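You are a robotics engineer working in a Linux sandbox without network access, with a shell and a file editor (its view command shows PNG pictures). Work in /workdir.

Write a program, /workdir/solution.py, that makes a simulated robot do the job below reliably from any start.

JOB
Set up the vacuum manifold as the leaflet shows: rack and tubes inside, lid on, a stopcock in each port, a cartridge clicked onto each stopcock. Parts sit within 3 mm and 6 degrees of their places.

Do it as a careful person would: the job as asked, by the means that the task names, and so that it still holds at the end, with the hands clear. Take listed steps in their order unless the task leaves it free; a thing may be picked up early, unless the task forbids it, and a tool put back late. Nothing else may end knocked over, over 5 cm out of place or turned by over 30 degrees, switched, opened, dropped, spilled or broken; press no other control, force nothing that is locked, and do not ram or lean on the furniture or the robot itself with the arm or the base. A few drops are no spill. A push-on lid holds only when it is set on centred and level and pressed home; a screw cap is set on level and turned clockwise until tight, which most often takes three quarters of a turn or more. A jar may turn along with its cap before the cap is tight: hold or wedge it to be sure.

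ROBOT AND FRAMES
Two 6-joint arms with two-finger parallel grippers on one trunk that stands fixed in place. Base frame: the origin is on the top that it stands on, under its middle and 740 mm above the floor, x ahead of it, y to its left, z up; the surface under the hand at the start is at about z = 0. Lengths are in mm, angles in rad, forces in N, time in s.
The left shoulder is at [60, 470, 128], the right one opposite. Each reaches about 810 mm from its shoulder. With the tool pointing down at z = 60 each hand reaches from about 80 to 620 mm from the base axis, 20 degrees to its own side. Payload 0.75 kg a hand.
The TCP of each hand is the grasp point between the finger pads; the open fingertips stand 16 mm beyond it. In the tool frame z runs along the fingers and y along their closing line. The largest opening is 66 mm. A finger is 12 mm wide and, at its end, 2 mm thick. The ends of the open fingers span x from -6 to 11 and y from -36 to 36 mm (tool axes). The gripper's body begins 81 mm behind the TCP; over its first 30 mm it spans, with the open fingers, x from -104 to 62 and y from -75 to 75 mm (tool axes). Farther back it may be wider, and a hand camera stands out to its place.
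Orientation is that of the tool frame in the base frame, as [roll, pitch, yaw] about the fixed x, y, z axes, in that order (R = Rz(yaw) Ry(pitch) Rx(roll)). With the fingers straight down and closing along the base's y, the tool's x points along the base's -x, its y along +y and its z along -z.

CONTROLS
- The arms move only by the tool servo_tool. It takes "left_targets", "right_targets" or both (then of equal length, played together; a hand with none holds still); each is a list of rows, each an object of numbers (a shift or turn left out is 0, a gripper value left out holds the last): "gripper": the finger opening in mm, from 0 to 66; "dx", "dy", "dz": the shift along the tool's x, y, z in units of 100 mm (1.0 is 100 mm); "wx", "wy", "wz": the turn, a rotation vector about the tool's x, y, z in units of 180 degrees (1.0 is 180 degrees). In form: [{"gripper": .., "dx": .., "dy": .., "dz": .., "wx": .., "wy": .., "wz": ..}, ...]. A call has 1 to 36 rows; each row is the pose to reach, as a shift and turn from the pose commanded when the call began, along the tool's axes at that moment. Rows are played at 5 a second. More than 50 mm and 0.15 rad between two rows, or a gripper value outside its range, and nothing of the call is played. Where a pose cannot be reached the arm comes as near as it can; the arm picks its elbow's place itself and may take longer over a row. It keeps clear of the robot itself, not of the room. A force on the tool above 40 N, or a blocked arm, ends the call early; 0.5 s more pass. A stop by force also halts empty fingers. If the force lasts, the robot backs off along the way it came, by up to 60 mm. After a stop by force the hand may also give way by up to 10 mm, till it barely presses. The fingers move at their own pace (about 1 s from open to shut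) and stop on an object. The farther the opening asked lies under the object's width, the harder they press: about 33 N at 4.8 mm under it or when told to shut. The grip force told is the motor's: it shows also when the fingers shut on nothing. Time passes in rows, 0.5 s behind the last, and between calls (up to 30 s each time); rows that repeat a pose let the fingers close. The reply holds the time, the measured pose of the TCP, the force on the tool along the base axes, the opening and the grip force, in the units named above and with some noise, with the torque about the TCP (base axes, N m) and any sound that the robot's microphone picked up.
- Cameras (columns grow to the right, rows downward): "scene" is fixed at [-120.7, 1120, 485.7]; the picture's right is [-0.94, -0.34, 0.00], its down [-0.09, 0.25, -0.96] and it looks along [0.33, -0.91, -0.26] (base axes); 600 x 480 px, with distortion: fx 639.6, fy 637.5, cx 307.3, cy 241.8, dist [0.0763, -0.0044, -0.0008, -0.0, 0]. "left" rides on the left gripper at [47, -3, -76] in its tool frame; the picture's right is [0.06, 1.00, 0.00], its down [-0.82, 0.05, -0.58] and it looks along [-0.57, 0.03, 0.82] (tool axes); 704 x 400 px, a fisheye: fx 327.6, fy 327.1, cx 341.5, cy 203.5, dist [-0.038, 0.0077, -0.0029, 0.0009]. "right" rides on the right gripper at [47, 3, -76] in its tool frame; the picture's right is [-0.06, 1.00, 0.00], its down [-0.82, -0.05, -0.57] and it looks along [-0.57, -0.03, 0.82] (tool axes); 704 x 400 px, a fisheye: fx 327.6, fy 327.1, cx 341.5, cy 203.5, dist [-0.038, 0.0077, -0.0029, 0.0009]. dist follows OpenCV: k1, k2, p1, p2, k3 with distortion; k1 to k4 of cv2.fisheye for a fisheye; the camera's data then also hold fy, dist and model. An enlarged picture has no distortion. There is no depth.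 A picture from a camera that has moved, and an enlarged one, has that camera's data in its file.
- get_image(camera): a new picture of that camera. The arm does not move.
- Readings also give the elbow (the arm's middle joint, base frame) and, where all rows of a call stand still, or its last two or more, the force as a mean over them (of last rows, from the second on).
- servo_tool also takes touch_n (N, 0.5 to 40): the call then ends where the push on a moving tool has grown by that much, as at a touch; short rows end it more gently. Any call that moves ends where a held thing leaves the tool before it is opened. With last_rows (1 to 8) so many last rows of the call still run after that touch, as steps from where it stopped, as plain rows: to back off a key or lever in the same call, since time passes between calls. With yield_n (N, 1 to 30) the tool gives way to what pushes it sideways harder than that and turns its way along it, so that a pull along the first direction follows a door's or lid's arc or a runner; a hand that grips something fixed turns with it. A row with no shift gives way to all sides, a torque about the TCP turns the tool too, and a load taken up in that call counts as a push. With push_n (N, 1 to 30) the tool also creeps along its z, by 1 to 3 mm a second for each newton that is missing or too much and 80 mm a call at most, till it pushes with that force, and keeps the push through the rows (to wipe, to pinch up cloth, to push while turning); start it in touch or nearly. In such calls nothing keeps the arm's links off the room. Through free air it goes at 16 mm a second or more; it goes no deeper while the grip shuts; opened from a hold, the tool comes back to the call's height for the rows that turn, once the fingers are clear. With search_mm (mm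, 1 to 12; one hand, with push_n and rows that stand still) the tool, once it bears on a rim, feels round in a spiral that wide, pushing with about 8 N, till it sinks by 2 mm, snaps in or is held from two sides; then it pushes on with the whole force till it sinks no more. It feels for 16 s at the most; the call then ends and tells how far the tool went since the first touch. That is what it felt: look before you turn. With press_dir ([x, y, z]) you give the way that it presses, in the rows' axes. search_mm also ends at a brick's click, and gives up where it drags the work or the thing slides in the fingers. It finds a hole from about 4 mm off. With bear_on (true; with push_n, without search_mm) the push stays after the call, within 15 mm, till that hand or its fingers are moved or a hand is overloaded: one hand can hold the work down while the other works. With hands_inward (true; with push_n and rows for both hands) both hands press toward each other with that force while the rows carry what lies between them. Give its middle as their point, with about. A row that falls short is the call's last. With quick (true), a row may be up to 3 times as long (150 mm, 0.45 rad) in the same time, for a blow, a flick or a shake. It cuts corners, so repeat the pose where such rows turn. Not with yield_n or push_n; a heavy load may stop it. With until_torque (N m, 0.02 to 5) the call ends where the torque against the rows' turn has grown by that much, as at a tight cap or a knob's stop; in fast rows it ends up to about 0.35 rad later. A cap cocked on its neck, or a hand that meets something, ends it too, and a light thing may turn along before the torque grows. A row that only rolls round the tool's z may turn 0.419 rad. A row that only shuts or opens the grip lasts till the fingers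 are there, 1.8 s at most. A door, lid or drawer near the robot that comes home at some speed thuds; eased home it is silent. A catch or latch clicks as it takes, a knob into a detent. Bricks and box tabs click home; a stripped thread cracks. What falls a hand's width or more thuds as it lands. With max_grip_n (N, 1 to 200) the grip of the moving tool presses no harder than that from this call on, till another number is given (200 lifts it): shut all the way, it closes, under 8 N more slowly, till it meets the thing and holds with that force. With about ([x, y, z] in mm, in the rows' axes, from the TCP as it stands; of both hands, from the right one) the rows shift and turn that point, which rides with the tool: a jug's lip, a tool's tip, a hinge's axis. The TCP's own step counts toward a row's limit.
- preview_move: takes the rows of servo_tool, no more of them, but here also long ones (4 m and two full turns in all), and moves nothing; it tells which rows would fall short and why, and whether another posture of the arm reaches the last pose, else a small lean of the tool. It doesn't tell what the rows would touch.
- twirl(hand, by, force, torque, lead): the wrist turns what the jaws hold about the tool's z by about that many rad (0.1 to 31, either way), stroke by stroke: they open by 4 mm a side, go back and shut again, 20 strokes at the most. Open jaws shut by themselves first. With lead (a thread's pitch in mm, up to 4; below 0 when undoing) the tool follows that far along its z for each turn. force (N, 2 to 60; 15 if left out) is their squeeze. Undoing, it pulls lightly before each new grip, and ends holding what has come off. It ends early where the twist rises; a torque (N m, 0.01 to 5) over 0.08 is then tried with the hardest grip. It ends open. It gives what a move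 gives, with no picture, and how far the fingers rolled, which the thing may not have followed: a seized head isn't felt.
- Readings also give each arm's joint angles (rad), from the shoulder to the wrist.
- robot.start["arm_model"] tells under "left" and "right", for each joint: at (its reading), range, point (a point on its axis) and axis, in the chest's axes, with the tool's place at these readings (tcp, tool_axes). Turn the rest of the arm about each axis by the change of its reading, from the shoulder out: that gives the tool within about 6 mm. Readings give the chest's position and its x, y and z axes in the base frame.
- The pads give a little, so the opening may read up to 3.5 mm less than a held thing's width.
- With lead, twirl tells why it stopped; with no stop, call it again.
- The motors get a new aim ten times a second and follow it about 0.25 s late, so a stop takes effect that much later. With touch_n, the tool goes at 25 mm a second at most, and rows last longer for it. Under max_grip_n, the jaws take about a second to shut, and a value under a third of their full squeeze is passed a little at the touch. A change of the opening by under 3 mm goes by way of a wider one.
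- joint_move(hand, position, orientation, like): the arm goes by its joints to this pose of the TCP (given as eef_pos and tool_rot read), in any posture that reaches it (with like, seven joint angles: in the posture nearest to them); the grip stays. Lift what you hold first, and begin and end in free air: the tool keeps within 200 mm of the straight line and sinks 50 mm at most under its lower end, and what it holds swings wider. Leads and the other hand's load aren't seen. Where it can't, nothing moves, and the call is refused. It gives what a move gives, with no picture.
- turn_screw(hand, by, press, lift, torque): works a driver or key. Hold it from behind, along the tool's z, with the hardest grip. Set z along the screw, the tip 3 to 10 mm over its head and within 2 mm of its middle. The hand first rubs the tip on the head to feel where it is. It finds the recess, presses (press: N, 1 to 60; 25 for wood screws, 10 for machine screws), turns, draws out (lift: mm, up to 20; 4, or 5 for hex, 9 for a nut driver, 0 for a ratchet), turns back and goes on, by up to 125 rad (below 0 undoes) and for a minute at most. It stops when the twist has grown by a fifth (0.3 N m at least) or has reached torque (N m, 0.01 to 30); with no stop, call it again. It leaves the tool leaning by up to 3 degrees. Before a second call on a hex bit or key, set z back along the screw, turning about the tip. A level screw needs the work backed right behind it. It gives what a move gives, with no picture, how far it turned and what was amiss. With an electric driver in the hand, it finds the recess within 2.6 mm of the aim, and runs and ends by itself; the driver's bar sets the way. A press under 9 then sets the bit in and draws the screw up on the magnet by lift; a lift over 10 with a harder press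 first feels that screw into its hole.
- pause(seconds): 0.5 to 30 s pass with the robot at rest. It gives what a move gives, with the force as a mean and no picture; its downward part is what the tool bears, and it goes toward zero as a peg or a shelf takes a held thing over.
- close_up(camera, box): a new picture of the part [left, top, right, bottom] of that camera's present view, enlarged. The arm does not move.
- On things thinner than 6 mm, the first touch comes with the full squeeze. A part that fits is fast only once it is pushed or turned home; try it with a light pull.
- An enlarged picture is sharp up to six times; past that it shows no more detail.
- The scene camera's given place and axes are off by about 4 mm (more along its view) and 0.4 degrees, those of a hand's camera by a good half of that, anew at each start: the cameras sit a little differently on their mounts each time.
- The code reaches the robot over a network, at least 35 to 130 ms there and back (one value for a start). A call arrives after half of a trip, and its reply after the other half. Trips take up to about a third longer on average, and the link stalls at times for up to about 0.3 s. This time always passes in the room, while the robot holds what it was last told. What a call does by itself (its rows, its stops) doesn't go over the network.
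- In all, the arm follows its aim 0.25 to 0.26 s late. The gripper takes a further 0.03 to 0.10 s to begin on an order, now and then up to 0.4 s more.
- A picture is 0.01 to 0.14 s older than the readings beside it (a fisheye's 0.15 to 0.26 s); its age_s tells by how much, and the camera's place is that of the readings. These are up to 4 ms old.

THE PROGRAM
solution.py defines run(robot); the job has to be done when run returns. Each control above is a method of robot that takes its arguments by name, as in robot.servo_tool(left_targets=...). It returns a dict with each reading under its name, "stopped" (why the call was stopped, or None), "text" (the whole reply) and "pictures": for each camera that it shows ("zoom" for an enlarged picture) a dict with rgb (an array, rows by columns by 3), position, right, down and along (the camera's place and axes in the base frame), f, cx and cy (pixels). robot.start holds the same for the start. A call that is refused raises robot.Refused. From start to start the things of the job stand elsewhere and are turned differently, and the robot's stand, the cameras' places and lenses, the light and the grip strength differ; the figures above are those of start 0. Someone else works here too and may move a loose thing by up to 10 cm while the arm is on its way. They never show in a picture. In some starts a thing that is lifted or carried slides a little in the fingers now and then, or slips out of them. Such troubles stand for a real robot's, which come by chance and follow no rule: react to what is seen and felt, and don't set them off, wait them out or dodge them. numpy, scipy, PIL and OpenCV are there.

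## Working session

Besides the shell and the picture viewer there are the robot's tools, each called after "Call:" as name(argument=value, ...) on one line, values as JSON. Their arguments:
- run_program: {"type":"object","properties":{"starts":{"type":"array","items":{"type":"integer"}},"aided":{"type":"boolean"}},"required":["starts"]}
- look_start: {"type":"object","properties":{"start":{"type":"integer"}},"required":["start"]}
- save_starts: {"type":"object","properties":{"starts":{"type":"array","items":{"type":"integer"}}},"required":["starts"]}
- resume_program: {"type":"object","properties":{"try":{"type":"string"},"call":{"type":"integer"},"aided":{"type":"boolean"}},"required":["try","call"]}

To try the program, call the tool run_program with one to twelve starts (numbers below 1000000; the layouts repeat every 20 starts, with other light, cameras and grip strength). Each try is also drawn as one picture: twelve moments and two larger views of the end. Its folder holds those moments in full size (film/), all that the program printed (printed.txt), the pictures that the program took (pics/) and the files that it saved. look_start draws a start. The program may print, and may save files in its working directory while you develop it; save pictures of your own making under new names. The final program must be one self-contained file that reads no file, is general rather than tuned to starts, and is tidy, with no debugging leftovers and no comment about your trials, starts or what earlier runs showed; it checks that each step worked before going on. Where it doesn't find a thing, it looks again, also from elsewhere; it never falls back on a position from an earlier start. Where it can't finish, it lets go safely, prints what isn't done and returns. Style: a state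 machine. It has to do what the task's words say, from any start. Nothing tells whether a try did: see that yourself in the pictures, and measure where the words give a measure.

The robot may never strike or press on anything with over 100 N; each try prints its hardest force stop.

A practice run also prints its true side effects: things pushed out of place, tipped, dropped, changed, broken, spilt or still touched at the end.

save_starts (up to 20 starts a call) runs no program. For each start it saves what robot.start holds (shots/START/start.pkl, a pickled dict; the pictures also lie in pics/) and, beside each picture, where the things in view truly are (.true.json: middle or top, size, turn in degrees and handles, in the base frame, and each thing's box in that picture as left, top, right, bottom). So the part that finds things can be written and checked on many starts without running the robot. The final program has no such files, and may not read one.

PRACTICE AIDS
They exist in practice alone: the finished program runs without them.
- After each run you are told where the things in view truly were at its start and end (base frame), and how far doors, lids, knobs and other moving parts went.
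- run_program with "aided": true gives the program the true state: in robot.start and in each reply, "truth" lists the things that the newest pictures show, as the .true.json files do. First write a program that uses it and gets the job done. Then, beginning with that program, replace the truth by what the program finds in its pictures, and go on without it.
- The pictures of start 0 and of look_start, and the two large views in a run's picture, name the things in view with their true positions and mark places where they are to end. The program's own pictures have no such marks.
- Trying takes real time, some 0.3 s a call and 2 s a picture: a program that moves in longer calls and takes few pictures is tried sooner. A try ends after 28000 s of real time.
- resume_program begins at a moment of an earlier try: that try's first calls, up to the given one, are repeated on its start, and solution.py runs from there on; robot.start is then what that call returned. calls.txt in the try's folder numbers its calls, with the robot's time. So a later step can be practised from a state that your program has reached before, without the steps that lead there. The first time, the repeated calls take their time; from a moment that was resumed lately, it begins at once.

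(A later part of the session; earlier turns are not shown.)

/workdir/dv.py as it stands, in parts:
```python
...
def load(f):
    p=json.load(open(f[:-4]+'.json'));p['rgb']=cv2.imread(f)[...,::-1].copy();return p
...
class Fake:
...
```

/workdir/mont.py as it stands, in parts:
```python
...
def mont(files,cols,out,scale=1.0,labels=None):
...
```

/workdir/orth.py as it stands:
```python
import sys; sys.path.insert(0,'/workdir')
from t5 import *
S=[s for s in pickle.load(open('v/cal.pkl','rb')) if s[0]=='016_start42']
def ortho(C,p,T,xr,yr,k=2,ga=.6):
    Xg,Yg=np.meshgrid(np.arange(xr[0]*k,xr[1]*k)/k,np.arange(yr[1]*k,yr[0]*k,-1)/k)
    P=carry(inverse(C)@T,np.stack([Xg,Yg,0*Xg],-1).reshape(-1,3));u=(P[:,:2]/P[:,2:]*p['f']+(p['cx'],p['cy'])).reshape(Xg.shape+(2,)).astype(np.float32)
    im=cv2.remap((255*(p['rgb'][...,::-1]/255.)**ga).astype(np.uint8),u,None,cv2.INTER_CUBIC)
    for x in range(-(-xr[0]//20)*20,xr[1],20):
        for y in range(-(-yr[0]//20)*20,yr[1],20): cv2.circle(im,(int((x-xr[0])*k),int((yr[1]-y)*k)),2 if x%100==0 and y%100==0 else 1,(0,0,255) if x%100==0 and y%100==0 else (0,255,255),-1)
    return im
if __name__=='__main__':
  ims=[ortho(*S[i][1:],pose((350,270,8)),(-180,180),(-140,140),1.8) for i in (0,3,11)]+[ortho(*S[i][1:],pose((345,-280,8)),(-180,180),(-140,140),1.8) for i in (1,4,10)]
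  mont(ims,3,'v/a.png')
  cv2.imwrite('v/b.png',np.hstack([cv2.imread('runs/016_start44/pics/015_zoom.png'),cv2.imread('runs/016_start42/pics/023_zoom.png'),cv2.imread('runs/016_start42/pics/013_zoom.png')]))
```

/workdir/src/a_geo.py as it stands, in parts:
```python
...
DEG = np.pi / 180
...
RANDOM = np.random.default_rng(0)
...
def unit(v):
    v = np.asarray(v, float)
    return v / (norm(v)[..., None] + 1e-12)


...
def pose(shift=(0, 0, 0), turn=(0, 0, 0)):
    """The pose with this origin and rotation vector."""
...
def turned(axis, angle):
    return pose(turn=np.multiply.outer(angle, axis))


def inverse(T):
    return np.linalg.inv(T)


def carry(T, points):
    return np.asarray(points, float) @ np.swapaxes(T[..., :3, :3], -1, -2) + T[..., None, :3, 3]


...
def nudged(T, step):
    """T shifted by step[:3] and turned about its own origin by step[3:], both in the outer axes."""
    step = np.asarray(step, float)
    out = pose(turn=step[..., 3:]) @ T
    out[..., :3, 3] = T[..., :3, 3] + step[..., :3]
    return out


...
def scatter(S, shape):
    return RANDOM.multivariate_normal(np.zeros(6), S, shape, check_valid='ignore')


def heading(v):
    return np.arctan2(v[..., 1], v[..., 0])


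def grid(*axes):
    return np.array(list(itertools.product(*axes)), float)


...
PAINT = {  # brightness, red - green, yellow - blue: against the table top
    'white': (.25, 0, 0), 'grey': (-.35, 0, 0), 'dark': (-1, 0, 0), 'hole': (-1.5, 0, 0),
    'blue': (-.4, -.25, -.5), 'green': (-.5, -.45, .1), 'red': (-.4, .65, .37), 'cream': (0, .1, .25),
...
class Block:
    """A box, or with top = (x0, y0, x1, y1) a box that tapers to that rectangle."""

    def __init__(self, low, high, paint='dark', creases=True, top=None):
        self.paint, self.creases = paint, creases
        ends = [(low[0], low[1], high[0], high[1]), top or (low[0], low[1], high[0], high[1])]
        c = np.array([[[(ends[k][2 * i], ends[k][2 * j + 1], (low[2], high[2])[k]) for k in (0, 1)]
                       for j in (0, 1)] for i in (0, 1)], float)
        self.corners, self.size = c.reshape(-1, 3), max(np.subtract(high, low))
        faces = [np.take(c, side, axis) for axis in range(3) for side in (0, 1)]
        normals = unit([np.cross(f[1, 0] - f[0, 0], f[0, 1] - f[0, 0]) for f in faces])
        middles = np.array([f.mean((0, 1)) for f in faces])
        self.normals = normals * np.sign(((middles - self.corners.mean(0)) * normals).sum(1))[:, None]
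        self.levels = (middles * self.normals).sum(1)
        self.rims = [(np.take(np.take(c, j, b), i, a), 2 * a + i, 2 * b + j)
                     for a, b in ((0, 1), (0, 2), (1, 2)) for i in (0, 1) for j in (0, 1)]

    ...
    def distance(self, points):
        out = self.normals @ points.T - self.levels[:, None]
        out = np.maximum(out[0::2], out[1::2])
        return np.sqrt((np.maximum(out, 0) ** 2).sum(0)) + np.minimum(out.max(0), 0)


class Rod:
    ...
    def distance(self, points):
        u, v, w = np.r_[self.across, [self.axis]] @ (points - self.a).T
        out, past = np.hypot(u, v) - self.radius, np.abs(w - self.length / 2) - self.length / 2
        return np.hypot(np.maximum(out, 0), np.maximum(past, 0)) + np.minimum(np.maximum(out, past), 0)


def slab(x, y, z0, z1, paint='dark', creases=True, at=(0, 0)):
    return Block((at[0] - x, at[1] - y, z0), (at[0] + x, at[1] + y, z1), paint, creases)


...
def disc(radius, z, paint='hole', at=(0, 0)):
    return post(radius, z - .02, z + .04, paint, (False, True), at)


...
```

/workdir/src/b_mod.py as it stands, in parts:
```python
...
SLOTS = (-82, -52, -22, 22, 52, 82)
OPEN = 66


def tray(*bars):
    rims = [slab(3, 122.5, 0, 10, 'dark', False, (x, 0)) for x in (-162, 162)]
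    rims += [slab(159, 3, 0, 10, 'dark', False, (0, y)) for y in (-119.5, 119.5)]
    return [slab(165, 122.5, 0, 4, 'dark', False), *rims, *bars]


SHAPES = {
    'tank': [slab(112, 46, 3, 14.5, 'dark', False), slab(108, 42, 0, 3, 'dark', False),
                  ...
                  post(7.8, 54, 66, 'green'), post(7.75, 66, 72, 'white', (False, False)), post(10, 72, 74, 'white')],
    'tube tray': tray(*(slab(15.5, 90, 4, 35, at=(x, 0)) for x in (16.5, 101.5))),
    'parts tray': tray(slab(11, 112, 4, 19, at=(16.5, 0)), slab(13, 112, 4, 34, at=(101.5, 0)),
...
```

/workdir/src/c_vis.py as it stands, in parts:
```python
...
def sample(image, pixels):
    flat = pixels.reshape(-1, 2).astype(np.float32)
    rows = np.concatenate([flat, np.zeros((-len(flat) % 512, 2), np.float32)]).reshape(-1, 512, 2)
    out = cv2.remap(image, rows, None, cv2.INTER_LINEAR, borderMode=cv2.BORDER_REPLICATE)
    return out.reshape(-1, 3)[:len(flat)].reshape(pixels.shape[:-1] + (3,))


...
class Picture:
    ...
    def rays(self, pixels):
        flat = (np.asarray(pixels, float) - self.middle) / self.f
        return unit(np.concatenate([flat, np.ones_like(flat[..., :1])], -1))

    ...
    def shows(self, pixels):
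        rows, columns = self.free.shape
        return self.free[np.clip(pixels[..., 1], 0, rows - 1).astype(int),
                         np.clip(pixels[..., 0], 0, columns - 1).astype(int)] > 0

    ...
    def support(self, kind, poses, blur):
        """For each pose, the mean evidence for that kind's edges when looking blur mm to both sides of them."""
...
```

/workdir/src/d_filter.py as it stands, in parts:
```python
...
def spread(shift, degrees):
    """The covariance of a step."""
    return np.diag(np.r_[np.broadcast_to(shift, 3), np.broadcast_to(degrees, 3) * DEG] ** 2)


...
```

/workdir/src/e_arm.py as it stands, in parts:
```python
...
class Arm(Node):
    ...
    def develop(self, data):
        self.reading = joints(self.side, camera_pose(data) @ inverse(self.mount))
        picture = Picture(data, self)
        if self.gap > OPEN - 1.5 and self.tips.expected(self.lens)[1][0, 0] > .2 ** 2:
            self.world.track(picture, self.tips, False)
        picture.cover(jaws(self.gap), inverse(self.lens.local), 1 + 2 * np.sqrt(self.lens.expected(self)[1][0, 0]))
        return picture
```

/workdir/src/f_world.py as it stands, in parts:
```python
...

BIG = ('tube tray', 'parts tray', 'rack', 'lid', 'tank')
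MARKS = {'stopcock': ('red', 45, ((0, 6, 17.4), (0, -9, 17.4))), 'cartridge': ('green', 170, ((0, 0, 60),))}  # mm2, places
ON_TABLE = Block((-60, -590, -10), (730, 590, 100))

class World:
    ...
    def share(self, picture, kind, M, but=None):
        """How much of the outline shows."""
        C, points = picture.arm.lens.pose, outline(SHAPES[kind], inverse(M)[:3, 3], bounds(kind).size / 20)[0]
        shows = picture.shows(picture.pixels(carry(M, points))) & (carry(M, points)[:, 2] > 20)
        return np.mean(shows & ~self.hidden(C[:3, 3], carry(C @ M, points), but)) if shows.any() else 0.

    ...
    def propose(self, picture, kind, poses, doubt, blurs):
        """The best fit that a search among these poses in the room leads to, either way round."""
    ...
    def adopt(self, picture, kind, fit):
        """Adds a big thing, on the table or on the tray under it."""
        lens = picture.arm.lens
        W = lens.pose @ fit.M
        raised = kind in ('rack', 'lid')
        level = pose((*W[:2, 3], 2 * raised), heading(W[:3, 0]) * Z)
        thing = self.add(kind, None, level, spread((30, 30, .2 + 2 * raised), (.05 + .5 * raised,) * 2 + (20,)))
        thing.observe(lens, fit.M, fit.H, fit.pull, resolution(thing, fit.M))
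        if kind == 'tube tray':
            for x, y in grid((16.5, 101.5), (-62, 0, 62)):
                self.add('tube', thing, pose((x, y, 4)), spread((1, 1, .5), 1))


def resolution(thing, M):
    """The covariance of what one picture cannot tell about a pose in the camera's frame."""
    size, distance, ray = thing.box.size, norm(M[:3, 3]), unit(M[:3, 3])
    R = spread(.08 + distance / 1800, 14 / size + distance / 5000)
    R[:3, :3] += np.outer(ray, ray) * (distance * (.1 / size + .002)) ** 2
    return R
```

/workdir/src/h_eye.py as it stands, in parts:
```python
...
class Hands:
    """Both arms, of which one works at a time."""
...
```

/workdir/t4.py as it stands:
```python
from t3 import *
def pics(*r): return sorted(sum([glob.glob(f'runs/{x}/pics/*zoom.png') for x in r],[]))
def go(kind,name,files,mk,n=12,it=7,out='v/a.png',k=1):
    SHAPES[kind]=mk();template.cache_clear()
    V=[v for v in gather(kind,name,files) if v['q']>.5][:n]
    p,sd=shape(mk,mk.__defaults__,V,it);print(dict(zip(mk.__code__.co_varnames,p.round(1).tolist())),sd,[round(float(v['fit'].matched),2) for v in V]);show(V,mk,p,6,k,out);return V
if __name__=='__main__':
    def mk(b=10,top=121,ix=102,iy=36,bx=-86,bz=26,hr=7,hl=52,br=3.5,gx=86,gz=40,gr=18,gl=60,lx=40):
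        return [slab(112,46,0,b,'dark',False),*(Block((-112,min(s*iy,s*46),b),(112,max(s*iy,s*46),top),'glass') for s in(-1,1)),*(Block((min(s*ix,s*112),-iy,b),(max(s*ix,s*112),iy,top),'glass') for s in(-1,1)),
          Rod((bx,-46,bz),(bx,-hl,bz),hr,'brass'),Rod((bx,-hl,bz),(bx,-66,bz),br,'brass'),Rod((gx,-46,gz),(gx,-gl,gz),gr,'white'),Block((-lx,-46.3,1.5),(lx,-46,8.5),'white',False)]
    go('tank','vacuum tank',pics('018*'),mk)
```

View /workdir/v/a.png

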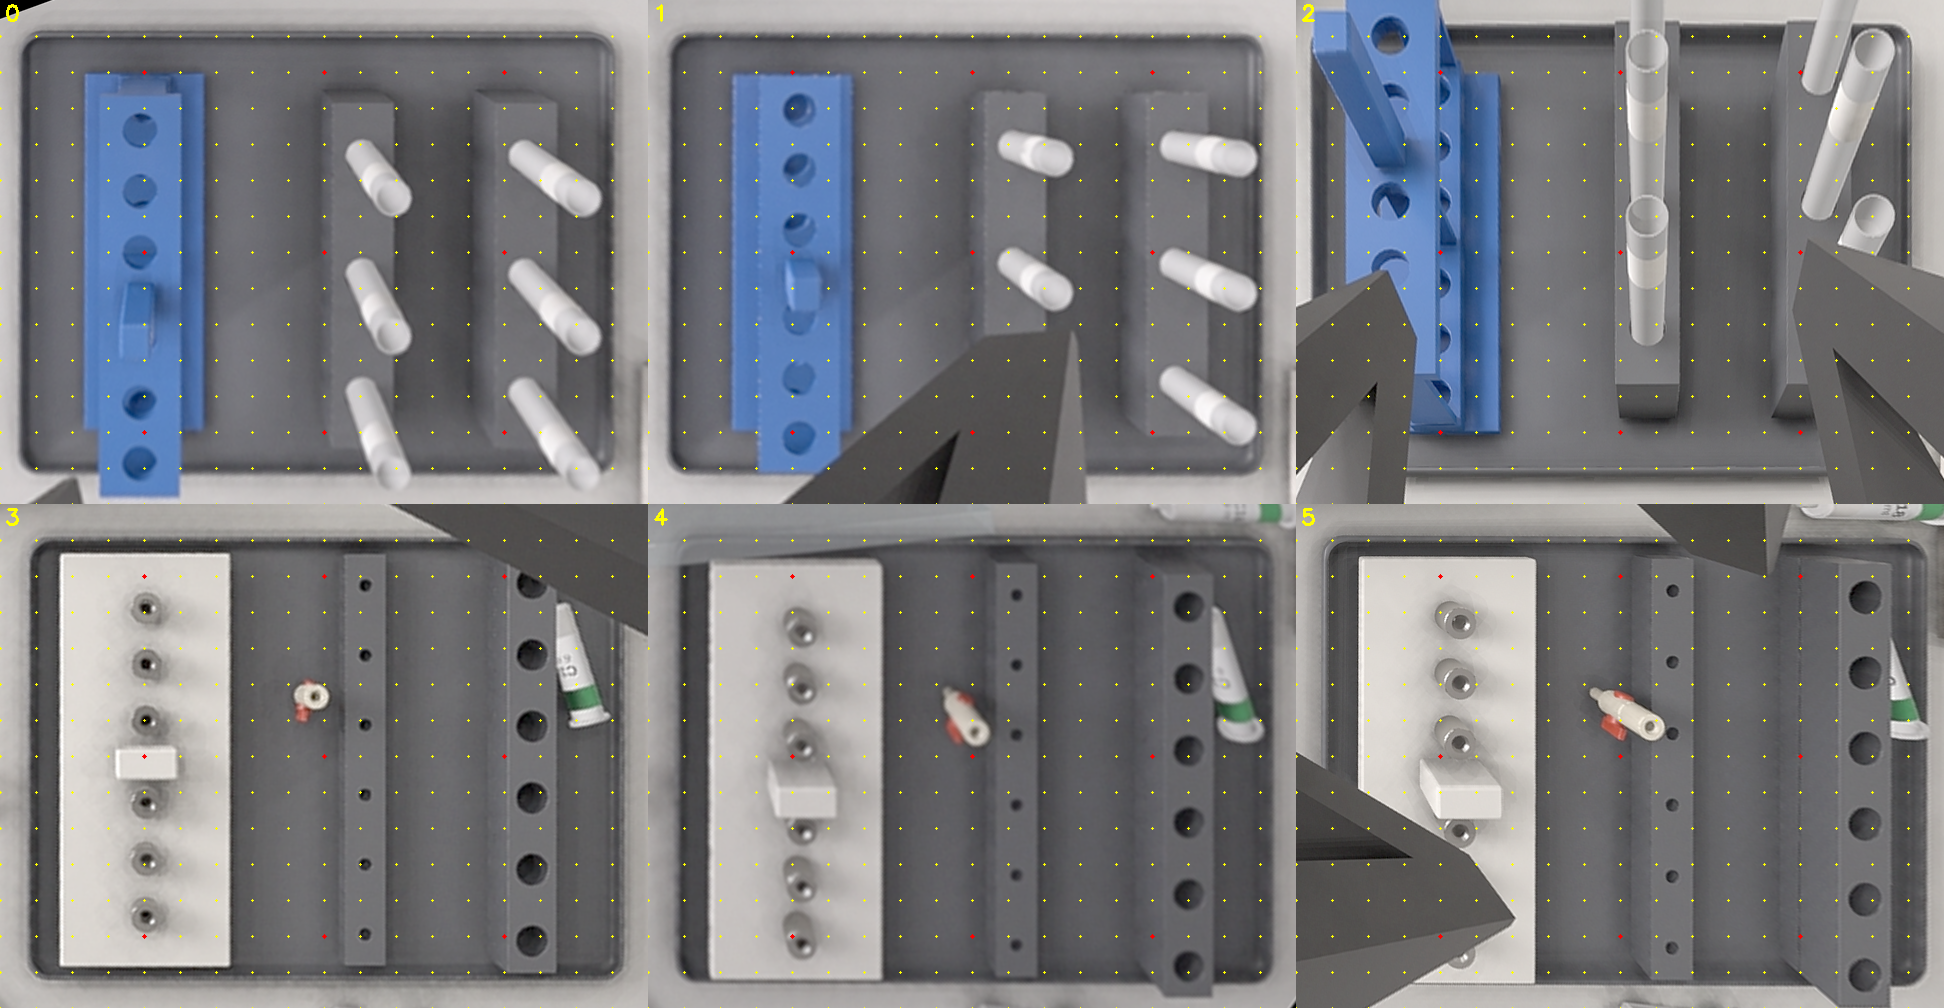

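View /workdir/v/b.png

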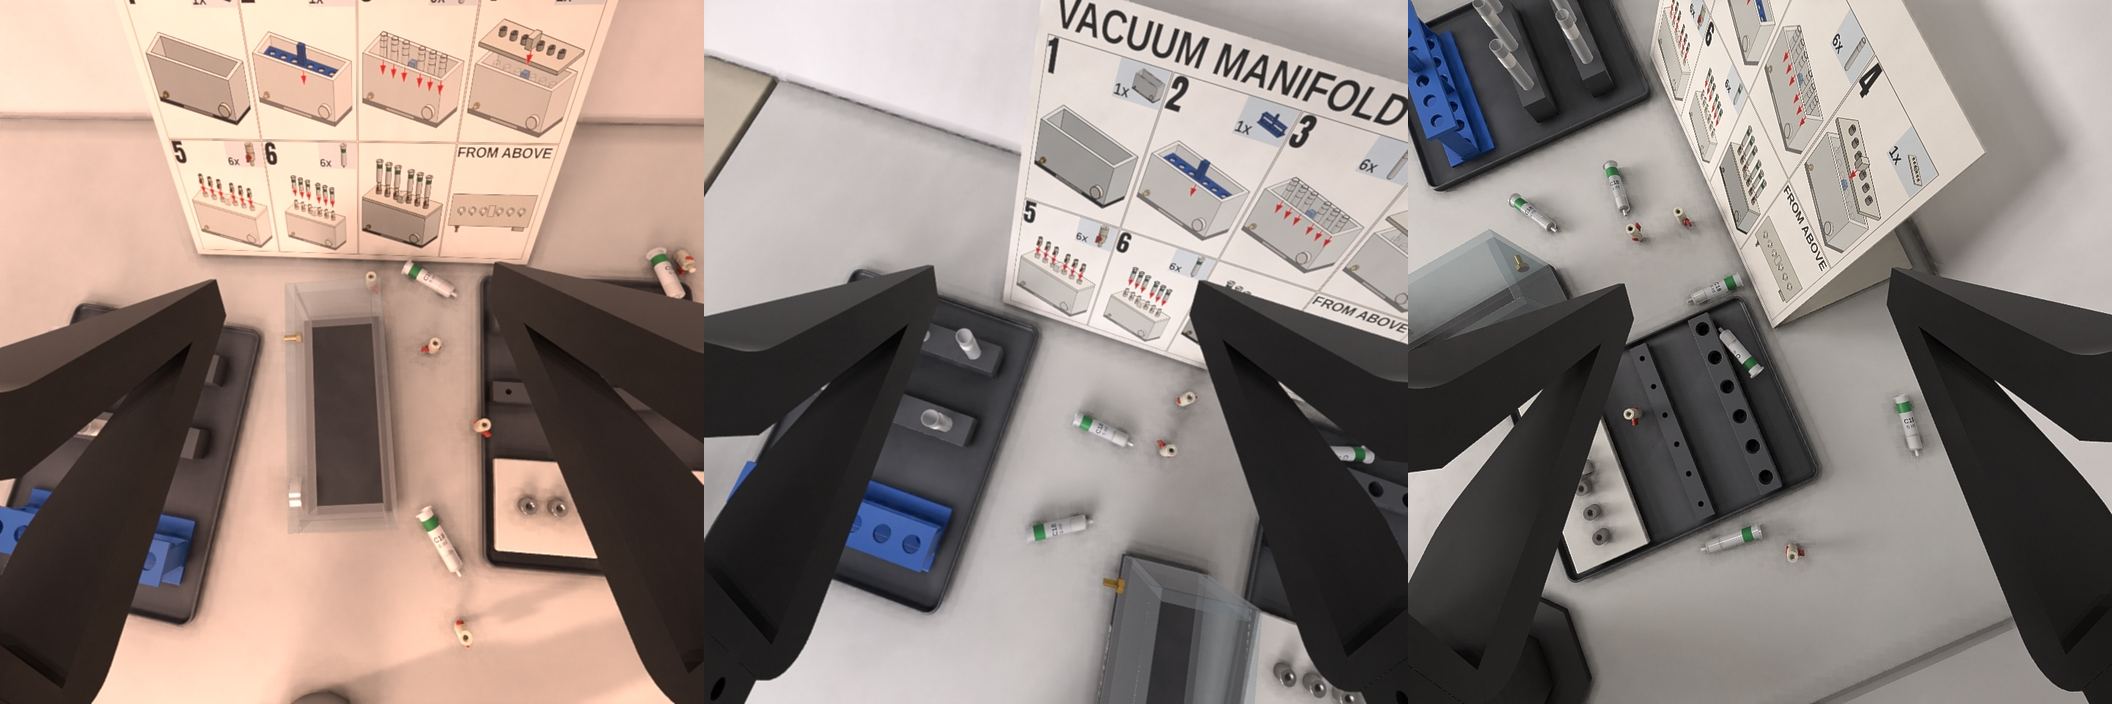

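```bash
cd /workdir; cat > /tmp/a.py <<'E'
import sys; sys.path.insert(0,'/workdir')
from orth import *
A=pickle.load(open('v/cal.pkl','rb'))
def ray(s,u): C,p=s[1:];return C[:3,3],C[:3,:3]@np.array([(u[0]-p['cx'])/p['f'],(u[1]-p['cy'])/p['f'],1])
def onz(s,u,z=0): o,d=ray(s,u);return o+d*(z-o[2])/d[2]
a=onz(S[5],(299,302));b=onz(S[2],(364,327));print(a,b,onz(S[2],(500,272)));o,d=ray(S[2],(577,152));print(o+d*(b[1]-o[1])/d[1])
print(onz(A[2],(192,256)),onz(A[2],(533,262)))
top=o+d*(b[1]-o[1])/d[1];ex=unit(b-a);ey=unit(top-b);ey=unit(ey-ex*(ex@ey));T=pose((a+b)/2);T[:3,:3]=np.c_[ex,ey,np.cross(ex,ey)];print(T,np.arccos(ey[2])/DEG)
ims=[ortho(*S[i][1:],T,(-230,230),(-20,320),2,1) for i in (5,2,4)]
T2=T.copy();T2[:3,3]=(onz(A[2],(192,256))+onz(A[2],(533,262)))/2
ims+=[ortho(*A[5][1:],T2,(-230,230),(-20,320),2,1)]
mont(ims,2,'v/a.png')
E
python3 /tmp/a.py
```

```text
[530.86 205.03   0.  ] [ 528.2  -212.91    0.  ] [ 714.17 -218.98    0.  ]
[ 683.78 -212.91  257.94]
[530.37 214.87   0.  ] [ 535.15 -228.15    0.  ]
[[ -0.01   0.52  -0.86 529.53]
 [ -1.    -0.     0.01  -3.94]
 [  0.     0.86   0.52   0.  ]
 [  0.     0.     0.     1.  ]] 31.09700125898252
```

View /workdir/v/a.png

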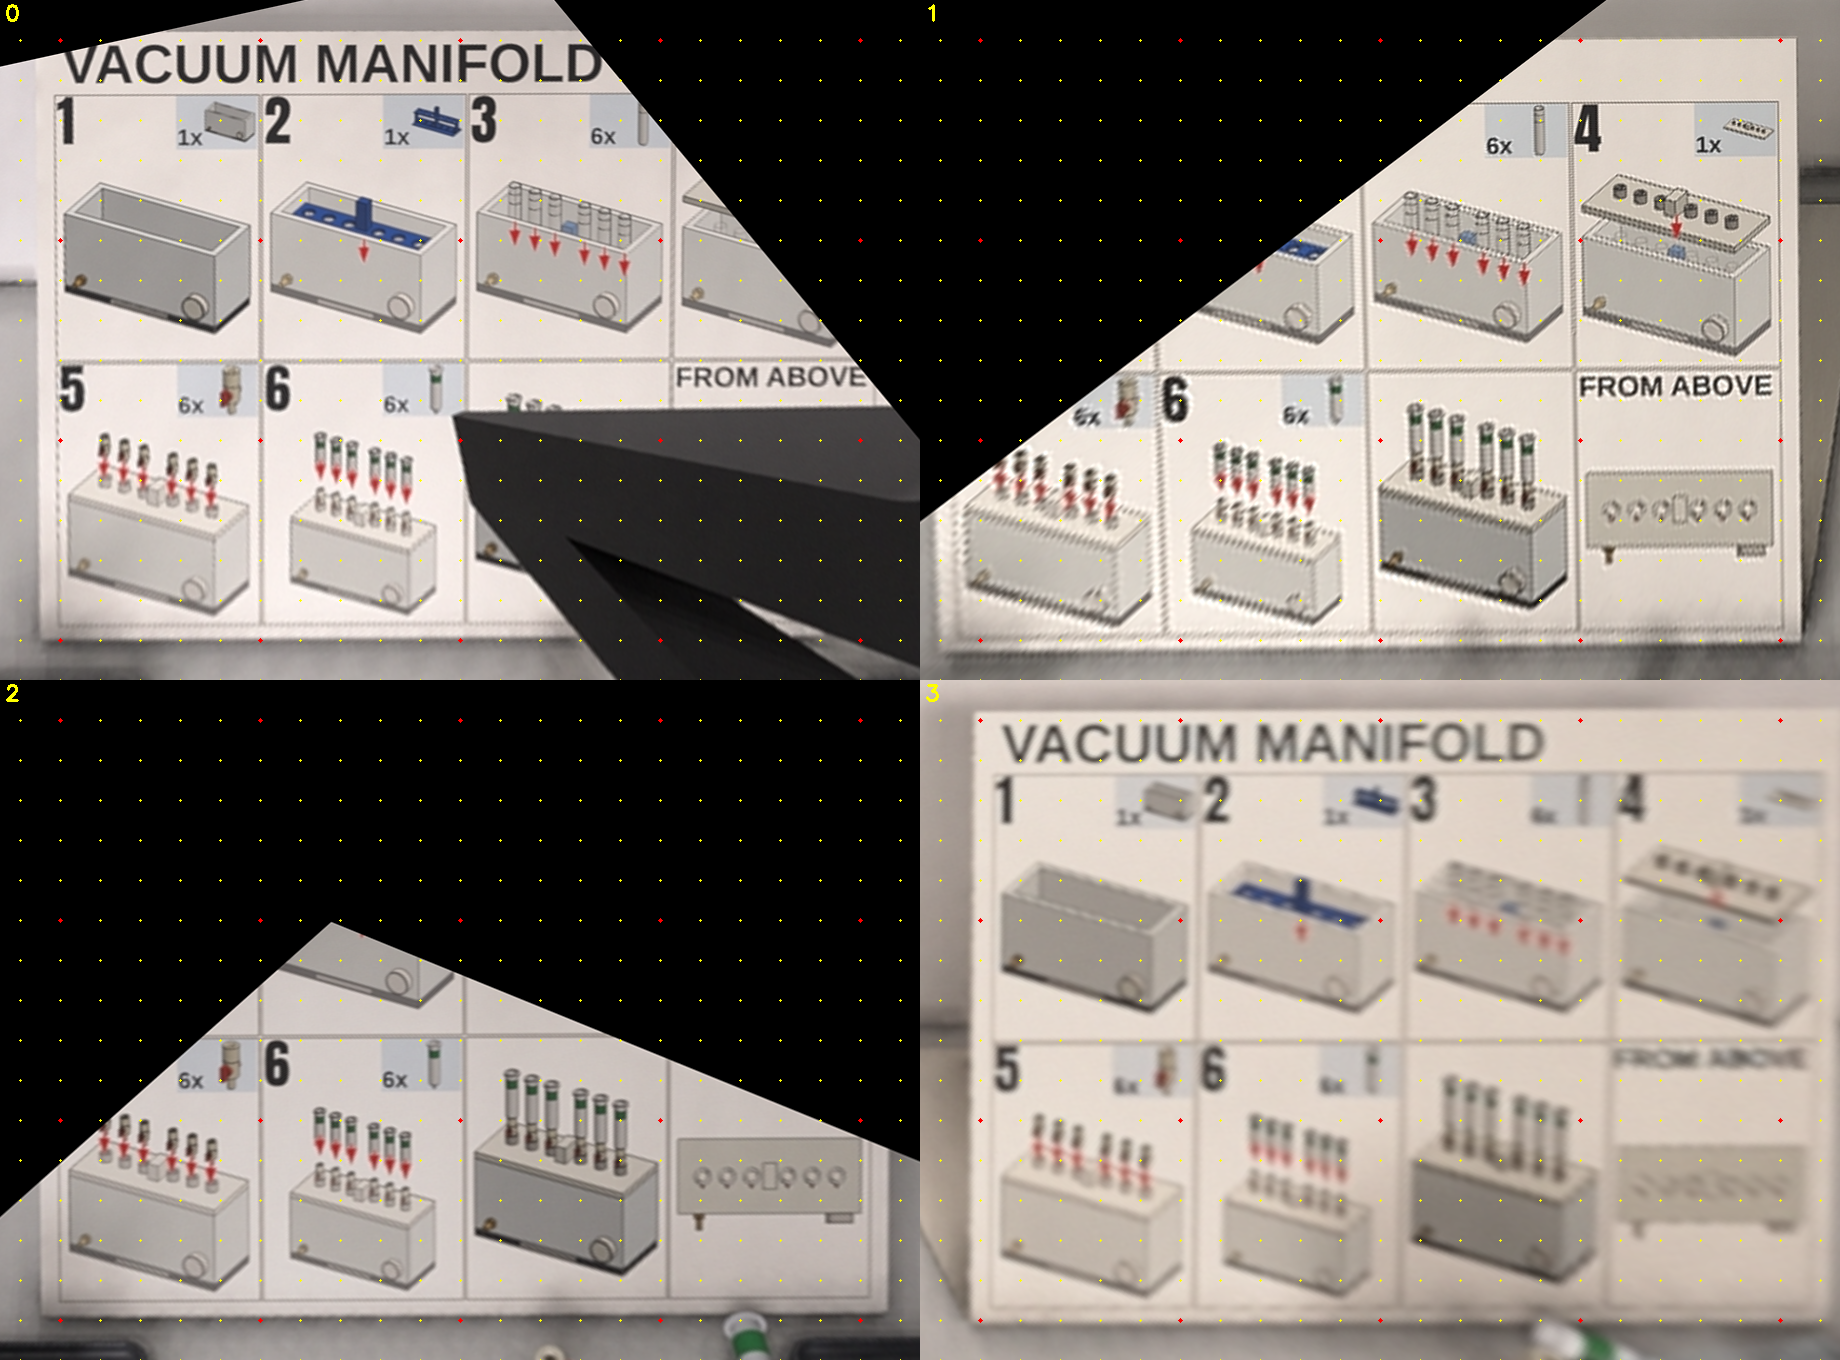

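```bash
cd /workdir; python3 - <<'E'
s=open('src/a_geo.py').read()
s=s.replace('''    """A box, or with top = (x0, y0, x1, y1) a box that tapers to that rectangle."""

    def __init__(self, low, high, paint='dark', creases=True, top=None):''','''    """A box in the frame `on`; with top = (x0, y0, x1, y1) it tapers to that rectangle."""

    def __init__(self, low, high, paint='dark', creases=True, top=None, on=np.eye(4)):''')
s=s.replace('''        c = np.array([[[(ends[k][2 * i], ends[k][2 * j + 1], (low[2], high[2])[k]) for k in (0, 1)]
                       for j in (0, 1)] for i in (0, 1)], float)''','''        c = carry(on, [[[(ends[k][2 * i], ends[k][2 * j + 1], (low[2], high[2])[k]) for k in (0, 1)]
                        for j in (0, 1)] for i in (0, 1)])''')
s=s.replace("'white': (.25, 0, 0), 'grey'","'white': (.25, 0, 0), 'pale': (-.1, 0, 0), 'grey'")
open('src/a_geo.py','w').write(s)
s=open('src/b_mod.py').read()
a=s.index("def tray(");b=s.index("SHAPES = {")
s=s[:a]+'''BARS = (18.5, 103.5)


def tray(*bars):
    rims = [slab(2.5, 122, 3, 11, 'dark', False, (x, 0)) for x in (-162, 162)]
    rims += [slab(159.5, 2.5, 3, 11, 'dark', False, (0, y)) for y in (-119.5, 119.5)]
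    return [slab(161, 118.5, 0, 4, 'dark', False), *rims, *bars]


def printed(left, bottom, width, height, paint, slant=0., depths=(0, .5)):
    """A patch on the leaflet, which leans back."""
    shear = np.eye(4)
    shear[1, 0] = slant
    return Block((0, 0, depths[0]), (width, height, depths[1]), paint, False, on=turned(X, 60 * DEG) @ pose((left, bottom, 0)) @ shear)


'''+s[b:]
s=s.replace("OPEN = 66\n\n\nBARS","OPEN = 66\nBARS")
a=s.index("    'tube tray'");b=s.index("POLE =")
s=s[:a]+"""    'tube tray': tray(*(slab(16.2, 90, 4, 35, at=(x, 0)) for x in BARS)),
    'parts tray': tray(slab(11.3, 112, 4, 18, at=(BARS[0], 0)), slab(13.5, 112, 4, 32, at=(BARS[1], 0)),
                       *(disc(r, z, 'hole', (x, y)) for r, z, x in zip((3.2, 8.2), (18, 32), BARS) for y in range(-95, 96, 38))),
    'leaflet': [printed(-210, 1, 420, 302, 'white', 0, (-3, 0)), printed(-198, 279, 268, 19, 'pale'), printed(109, 50, 92, 39, 'pale'),
                *(printed(x, y, 11, 22, 'dark') for x, y in ((-201, 249), (-97, 249), (6, 249), (109, 249), (-200, 114), (-97, 114))),
                *(printed(*patch, -.25) for patch in ((-198, 172, 93, 61, 'grey'), (-95, 172, 93, 61, 'pale'), (8, 172, 93, 61, 'pale'),
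                                                      (111, 168, 93, 75, 'pale'), (-196, 31, 91, 60, 'pale'),
                                                      (-85, 27, 73, 48, 'pale'), (7, 38, 92, 62, 'grey')))],
}
"""+s[b:]
open('src/b_mod.py','w').write(s)
s=open('src/f_world.py').read()
s=s.replace("'lid', 'tank')","'lid', 'tank', 'leaflet')").replace("grid((16.5, 101.5), (-62, 0, 62))","grid(BARS, (-62, 0, 62))")
s=s.replace("""    R[:3, :3] += np.outer(ray, ray) * (distance * (.1 / size + .002)) ** 2
    return R""","""    R[:3, :3] += np.outer(ray, ray) * (distance * (.1 / size + .002)) ** 2
    return R * ROUGH.get(thing.kind, 1) ** 2""")
s=s.replace("ON_TABLE =","ROUGH = {'tube tray': 4, 'parts tray': 3, 'leaflet': 12}  # how much less exact these models are\nON_TABLE =")
open('src/f_world.py','w').write(s)
E
cat > /tmp/a.py <<'E'
import sys; sys.path.insert(0,'/workdir')
from t5 import *
ims=[]
for run in ['016_start44','016_start42']+[f'011_start{s}' for s in (40,46,48,52,55,58)]:
    st=int(run.split('start')[1]);h=Hands(Fake(st));w=h.world
    sides=pickle.load(open(f'runs/{run}/log.pkl','rb')) if run[:3]=='016' else ['left']*3+['right']*5
    for sd,f in list(zip(sides,pics(run)))[:7]:
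        p=load(f);a=h.arms[sd=='right'];a.gap=66;pic=a.develop(p);C=a.lens.pose
        pixels = RANDOM.uniform(0, 704, (16000, 2));rays = pic.rays(pixels[pic.shows(pixels)]) @ C[:3, :3].T
        places = C[:3, 3] - rays * C[2, 3] / np.minimum(rays[:, 2:], -.01);places = places[ON_TABLE.distance(places) < 0]
        poses = pose(places, np.outer(RANDOM.uniform(-np.pi, np.pi, len(places)), Z));t=time.time()
        F=w.propose(pic,'leaflet',poses, spread((10, 10, 5), (1.5, 1.5, 6)), (12, 12, 8, 5, 3, 2));W=C@F.M
        ok=abs(heading(W[:3,0])/DEG+90)<6 and abs(W[1,3])<30
        tru=max(w.share(pic,'leaflet',inverse(C)@pose((x,-5,0),-Z*np.pi/2)) for x in (530,))
        print(run,f[-12:-9],'OK ' if ok else '   ',W[:3,3].round(),round(heading(W[:3,0])/DEG),f'm{F.matched:.2f} l{F.least:.2f} mer{F.merit:.2f} sh{w.share(pic,"leaflet",F.M):.2f}/{tru:.2f} sup',pic.support('leaflet',F.M[None],3),pic.support('leaflet',F.M[None],6),round(time.time()-t,1))
E
time python3 /tmp/a.py
```

```text
016_start44 008     [144. 143.  -2.] -59 m0.39 l0.10 mer0.34 sh0.83/0.72 sup [0.46] [0.53] 1.4
016_start44 013     [ 520. -160.   -5.] 88 m0.29 l0.01 mer0.22 sh0.94/0.53 sup [0.52] [0.55] 0.5
016_start44 015     [616.  92.  -2.] 67 m0.28 l0.10 mer0.26 sh0.95/0.70 sup [0.39] [0.44] 0.5
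016_start44 020     [ 148. -179.   -3.] -12 m0.35 l0.08 mer0.30 sh0.79/0.00 sup [0.39] [0.46] 0.5
016_start44 025     [  27. -279.   -2.] -141 m0.09 l0.05 mer0.07 sh0.86/0.10 sup [0.27] [0.29] 0.5
016_start44 029     [322. 107.  -2.] -26 m0.45 l0.15 mer0.38 sh0.94/1.00 sup [0.45] [0.46] 0.6
016_start44 033     [ 433. -534.    0.] 66 m0.07 l0.01 mer0.05 sh1.00/0.00 sup [0.35] [0.36] 0.5
016_start42 006     [475. 146. -10.] 74 m0.39 l0.20 mer0.31 sh1.00/0.71 sup [0.47] [0.55] 0.6
016_start42 010     [126. 123.   1.] -132 m0.35 l0.10 mer0.27 sh0.70/0.00 sup [0.25] [0.37] 0.5
016_start42 013     [612.   7.  -6.] 133 m0.37 l0.18 mer0.32 sh0.99/0.61 sup [0.53] [0.55] 0.5
016_start42 018     [513. 461.  -4.] 92 m0.27 l0.04 mer0.24 sh1.00/0.23 sup [0.5] [0.53] 0.6
016_start42 020     [ 305. -233.    2.] 27 m0.23 l0.02 mer0.17 sh0.98/0.37 sup [0.45] [0.52] 0.7
016_start42 023     [721.  94.   4.] 85 m0.26 l0.02 mer0.22 sh1.00/0.66 sup [0.45] [0.47] 0.4
016_start42 028     [  27. -343.   -5.] -156 m0.14 l0.08 mer0.14 sh0.94/0.00 sup [0.43] [0.49] 0.3
011_start40 007     [413. 116.  -2.] -10 m0.33 l0.15 mer0.30 sh0.90/0.28 sup [0.5] [0.59] 0.5
011_start40 010     [ 249. -117.  -18.] -27 m0.27 l0.06 mer0.20 sh0.97/0.15 sup [0.38] [0.52] 0.6
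011_start40 012     [593. -37.  -6.] 40 m0.24 l0.07 mer0.18 sh1.00/0.73 sup [0.4] [0.46] 0.4
011_start40 016     [214.  93.   6.] -158 m0.23 l0.04 mer0.16 sh0.94/0.26 sup [0.38] [0.45] 0.6
011_start40 019     [323. -41.   3.] 137 m0.18 l0.12 mer0.15 sh0.89/0.17 sup [0.37] [0.46] 0.6
011_start40 021     [ 683. -159.   -9.] 99 m0.26 l0.00 mer0.21 sh0.65/0.43 sup [0.47] [0.48] 0.5
011_start40 024     [206. -48.  -1.] 156 m0.15 l0.06 mer0.11 sh0.97/0.22 sup [0.39] [0.56] 0.5
011_start46 007     [437. 117. -12.] -9 m0.49 l0.24 mer0.42 sh0.87/0.27 sup [0.45] [0.48] 0.6
011_start46 010     [ 230. -126.    4.] 0 m0.41 l0.18 mer0.33 sh0.96/0.15 sup [0.38] [0.46] 0.6
011_start46 012     [556. -53.  -2.] 42 m0.37 l0.14 mer0.33 sh0.93/0.73 sup [0.4] [0.49] 0.6
011_start46 016     [230.  89.   5.] -157 m0.14 l0.01 mer0.13 sh0.99/0.26 sup [0.39] [0.5] 0.6
011_start46 019     [330. -84.   2.] 161 m0.12 l0.06 mer0.09 sh0.97/0.14 sup [0.41] [0.51] 0.6
011_start46 021     [522. -71.   6.] 134 m0.39 l0.08 mer0.33 sh0.80/0.42 sup [0.3] [0.44] 0.5
011_start46 024     [232. -19.   0.] 160 m0.15 l0.01 mer0.11 sh0.92/0.20 sup [0.39] [0.54] 0.5
011_start48 008     [335. 145.  -6.] 37 m0.23 l0.08 mer0.18 sh0.96/0.27 sup [0.4] [0.57] 0.5
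011_start48 010     [ 220. -156.  -15.] -26 m0.28 l0.09 mer0.22 sh1.00/0.16 sup [0.44] [0.47] 0.5
011_start48 013     [574. -70.  -1.] 50 m0.21 l0.08 mer0.16 sh0.96/0.72 sup [0.36] [0.41] 0.4
011_start48 017     [214.  75.  -9.] 168 m0.15 l0.05 mer0.14 sh0.94/0.24 sup [0.39] [0.48] 0.4
011_start48 019     [ 552. -177.   10.] 144 m0.13 l0.01 mer0.12 sh0.83/0.14 sup [0.36] [0.42] 0.3
011_start48 021     [593. -41.   5.] 139 m0.39 l0.10 mer0.34 sh0.83/0.44 sup [0.42] [0.45] 0.3
011_start48 024     [175.   4.   5.] 162 m0.20 l0.08 mer0.16 sh0.92/0.20 sup [0.42] [0.48] 0.3
011_start52 007     [380. 115.  -5.] 19 m0.29 l0.15 mer0.23 sh1.00/0.27 sup [0.37] [0.46] 0.4
011_start52 010     [ 298. -115.   -8.] -46 m0.34 l0.08 mer0.31 sh0.89/0.16 sup [0.42] [0.5] 0.6
011_start52 012     [570. -29.  -3.] 20 m0.27 l0.01 mer0.23 sh1.00/0.70 sup [0.44] [0.52] 0.5
011_start52 016     [290.  63.  -1.] -170 m0.42 l0.01 mer0.37 sh0.97/0.26 sup [0.47] [0.57] 0.5
011_start52 019     [378. -63.   4.] -44 m0.17 l0.12 mer0.12 sh0.28/0.15 sup [-0.02] [-0.01] 0.6
011_start52 021     [ 662. -176.    5.] 120 m0.10 l0.01 mer0.08 sh0.99/0.44 sup [0.11] [0.1] 0.6
011_start52 024     [ 95. -10.  -4.] -169 m0.30 l0.04 mer0.24 sh0.89/0.22 sup [0.47] [0.52] 0.6
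011_start55 007     [333. 104.   3.] 11 m0.31 l0.17 mer0.23 sh0.96/0.26 sup [0.44] [0.5] 0.6
011_start55 010     [ 203. -139.   -7.] -20 m0.27 l0.15 mer0.19 sh0.91/0.15 sup [0.41] [0.5] 0.8
011_start55 012     [ 586. -107.    4.] 52 m0.44 l0.21 mer0.41 sh0.79/0.72 sup [0.33] [0.46] 0.6
011_start55 016     [183.  83.   0.] 179 m0.25 l0.07 mer0.26 sh0.87/0.26 sup [0.5] [0.59] 0.6
011_start55 019     [414. -76.  -2.] 132 m0.13 l0.09 mer0.11 sh0.89/0.15 sup [0.34] [0.42] 0.5
011_start55 021     [608. -51.   5.] 129 m0.43 l0.20 mer0.38 sh0.83/0.44 sup [0.39] [0.44] 0.5
011_start55 024     [280. -22.  -1.] 171 m0.23 l0.12 mer0.18 sh0.87/0.22 sup [0.37] [0.47] 0.5
011_start58 007     [329. 119.  -4.] -3 m0.33 l0.06 mer0.27 sh0.93/0.28 sup [0.4] [0.46] 0.4
011_start58 010     [ 137. -119.    2.] -22 m0.29 l0.12 mer0.22 sh0.77/0.19 sup [0.42] [0.48] 0.7
011_start58 012     [ 550. -107.    8.] 46 m0.40 l0.20 mer0.35 sh0.87/0.73 sup [0.43] [0.46] 0.6
011_start58 016     [245.  85.  -4.] -178 m0.28 l0.08 mer0.23 sh0.96/0.26 sup [0.33] [0.38] 0.7
011_start58 019     [ 312. -116.    0.] 166 m0.15 l0.06 mer0.12 sh0.98/0.15 sup [0.4] [0.47] 0.6
011_start58 021     [380. -45.   5.] 168 m0.44 l0.14 mer0.39 sh0.64/0.43 sup [0.29] [0.32] 0.5
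011_start58 024     [205. -29.   4.] 152 m0.13 l0.06 mer0.10 sh0.92/0.21 sup [0.36] [0.49] 0.6
real	0m38.596s
user	0m37.574s
sys	0m2.207s
```

```bash
cd /workdir; cat > /tmp/a.py <<'E'
import sys; sys.path.insert(0,'/workdir')
from t5 import *
LEAN=turned(X,60*DEG)
ROWS=((54.5,194,.335,1),(-151,79,.326,1),(-48.5,80,.262,1),(-48.5,92.5,.262,-1),(53,109,.33,-1))
DOTS=carry(LEAN,[(u+k*x,v-.27*k*x,0) for u,v,k,_ in ROWS for x in SLOTS]);SIGN=np.repeat([r[3] for r in ROWS],6)
def find(pic,C):
    light,red,_=np.moveaxis(pic.levels[0],-1,0);tint=red/(light+15);tint=(cv2.GaussianBlur(tint,(0,0),1)-cv2.GaussianBlur(tint,(0,0),7))*(pic.free>0)
    v,u=np.nonzero((tint==cv2.dilate(tint,np.ones((5,5))))&(tint>.06));k=np.argsort(-tint[v,u])[:80];rays=pic.rays(np.c_[u,v][k])@C[:3,:3].T
    turns=turned(Z,np.arange(0,360,4)*DEG);poses=[]
    for dot in DOTS[2:18:6]:
        at=C[:3,3]+rays*(dot[2]-C[2,3])/np.minimum(rays[:,2:],-.01);at=at[ON_TABLE.distance(at*(1,1,0))<0]
        poses.append((pose(at)[:,None]@turns@pose(-dot)).reshape(-1,4,4))
    poses=np.concatenate(poses)
    if not len(poses): return np.eye(4),0,0
    img=np.dstack([tint]*3).astype(np.float32)
    def score(P): 
        at=pic.pixels(carry(inverse(C)@P,DOTS));return np.tanh(sample(img,at)[...,0]*SIGN/.06)*pic.shows(at)
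    for r in (6,4,2,1):
        best=poses[np.argsort(-score(poses).sum(1))[:20]];poses=np.r_[best,nudged(best+np.zeros((60,1,1,1)),scatter(spread((r,r,r/2),(r/8,r/8,r/3)),(60,len(best)))).reshape(-1,4,4)]
    s=score(poses).sum(1);i=s.argmax();return poses[i],s[i],pic.shows(pic.pixels(carry(inverse(C)@poses[i],DOTS))).sum()
for run in ['016_start44','016_start42']+[f'011_start{s}' for s in (40,46,48,52,55,58)]:
    st=int(run.split('start')[1]);h=Hands(Fake(st));w=h.world;o=''
    sides=pickle.load(open(f'runs/{run}/log.pkl','rb')) if run[:3]=='016' else ['left']*3+['right']*5
    for sd,f in list(zip(sides,pics(run)))[:7]:
        p=load(f);a=h.arms[sd=='right'];a.gap=66;pic=a.develop(p);C=a.lens.pose;t=time.time()
        W,s,n=find(pic,C);ok=abs(heading(W[:3,0])/DEG+90)<8 and abs(W[1,3])<35
        o+=f'{s:.0f}/{n} '+(f'[{W[0,3]:.0f} {W[1,3]:.0f} {heading(W[:3,0])/DEG:.0f}]' if ok else 'x')+' | '
    print(run,o,round(time.time()-t,2))
E
time python3 /tmp/a.py
```

```text
016_start44 22/30 [541 -21 -85] | 25/27 [521 16 -91] | 25/30 [523 14 -90] | 14/30 x | 10/12 x | 19/30 [547 -34 -84] | 8/19 x |  0.15
016_start42 22/29 [526 -6 -89] | 17/26 x | 28/30 [525 -3 -90] | 17/24 x | 24/24 [530 -2 -90] | 23/24 [527 -2 -91] | 7/30 x |  0.12
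011_start40 15/29 x | 13/24 x | 29/30 [494 2 -93] | 24/24 [477 30 -85] | 11/13 x | 22/30 [451 -12 -86] | 11/21 x |  0.14
011_start46 17/30 x | 13/24 x | 19/24 x | 17/29 x | 7/30 x | 19/20 x | 11/20 x |  0.12
011_start48 17/30 x | 14/30 x | 23/24 x | 19/20 x | 7/18 x | 12/17 [572 -22 -90] | 7/30 x |  0.1
011_start52 17/18 [538 21 -89] | 12/18 x | 28/30 [521 15 -88] | 24/24 x | 12/22 x | 15/22 [518 -1 -89] | 11/23 x |  0.17
011_start55 14/30 x | 12/24 x | 26/26 x | 18/18 x | 9/24 x | 21/24 x | 11/23 x |  0.14
011_start58 13/24 x | 9/18 x | 24/30 [424 -21 -91] | 23/30 [426 12 -90] | 7/30 x | 18/29 [423 31 -89] | 11/13 [430 20 -90] |  0.19
real	0m21.404s
user	0m19.361s
sys	0m1.197s
```

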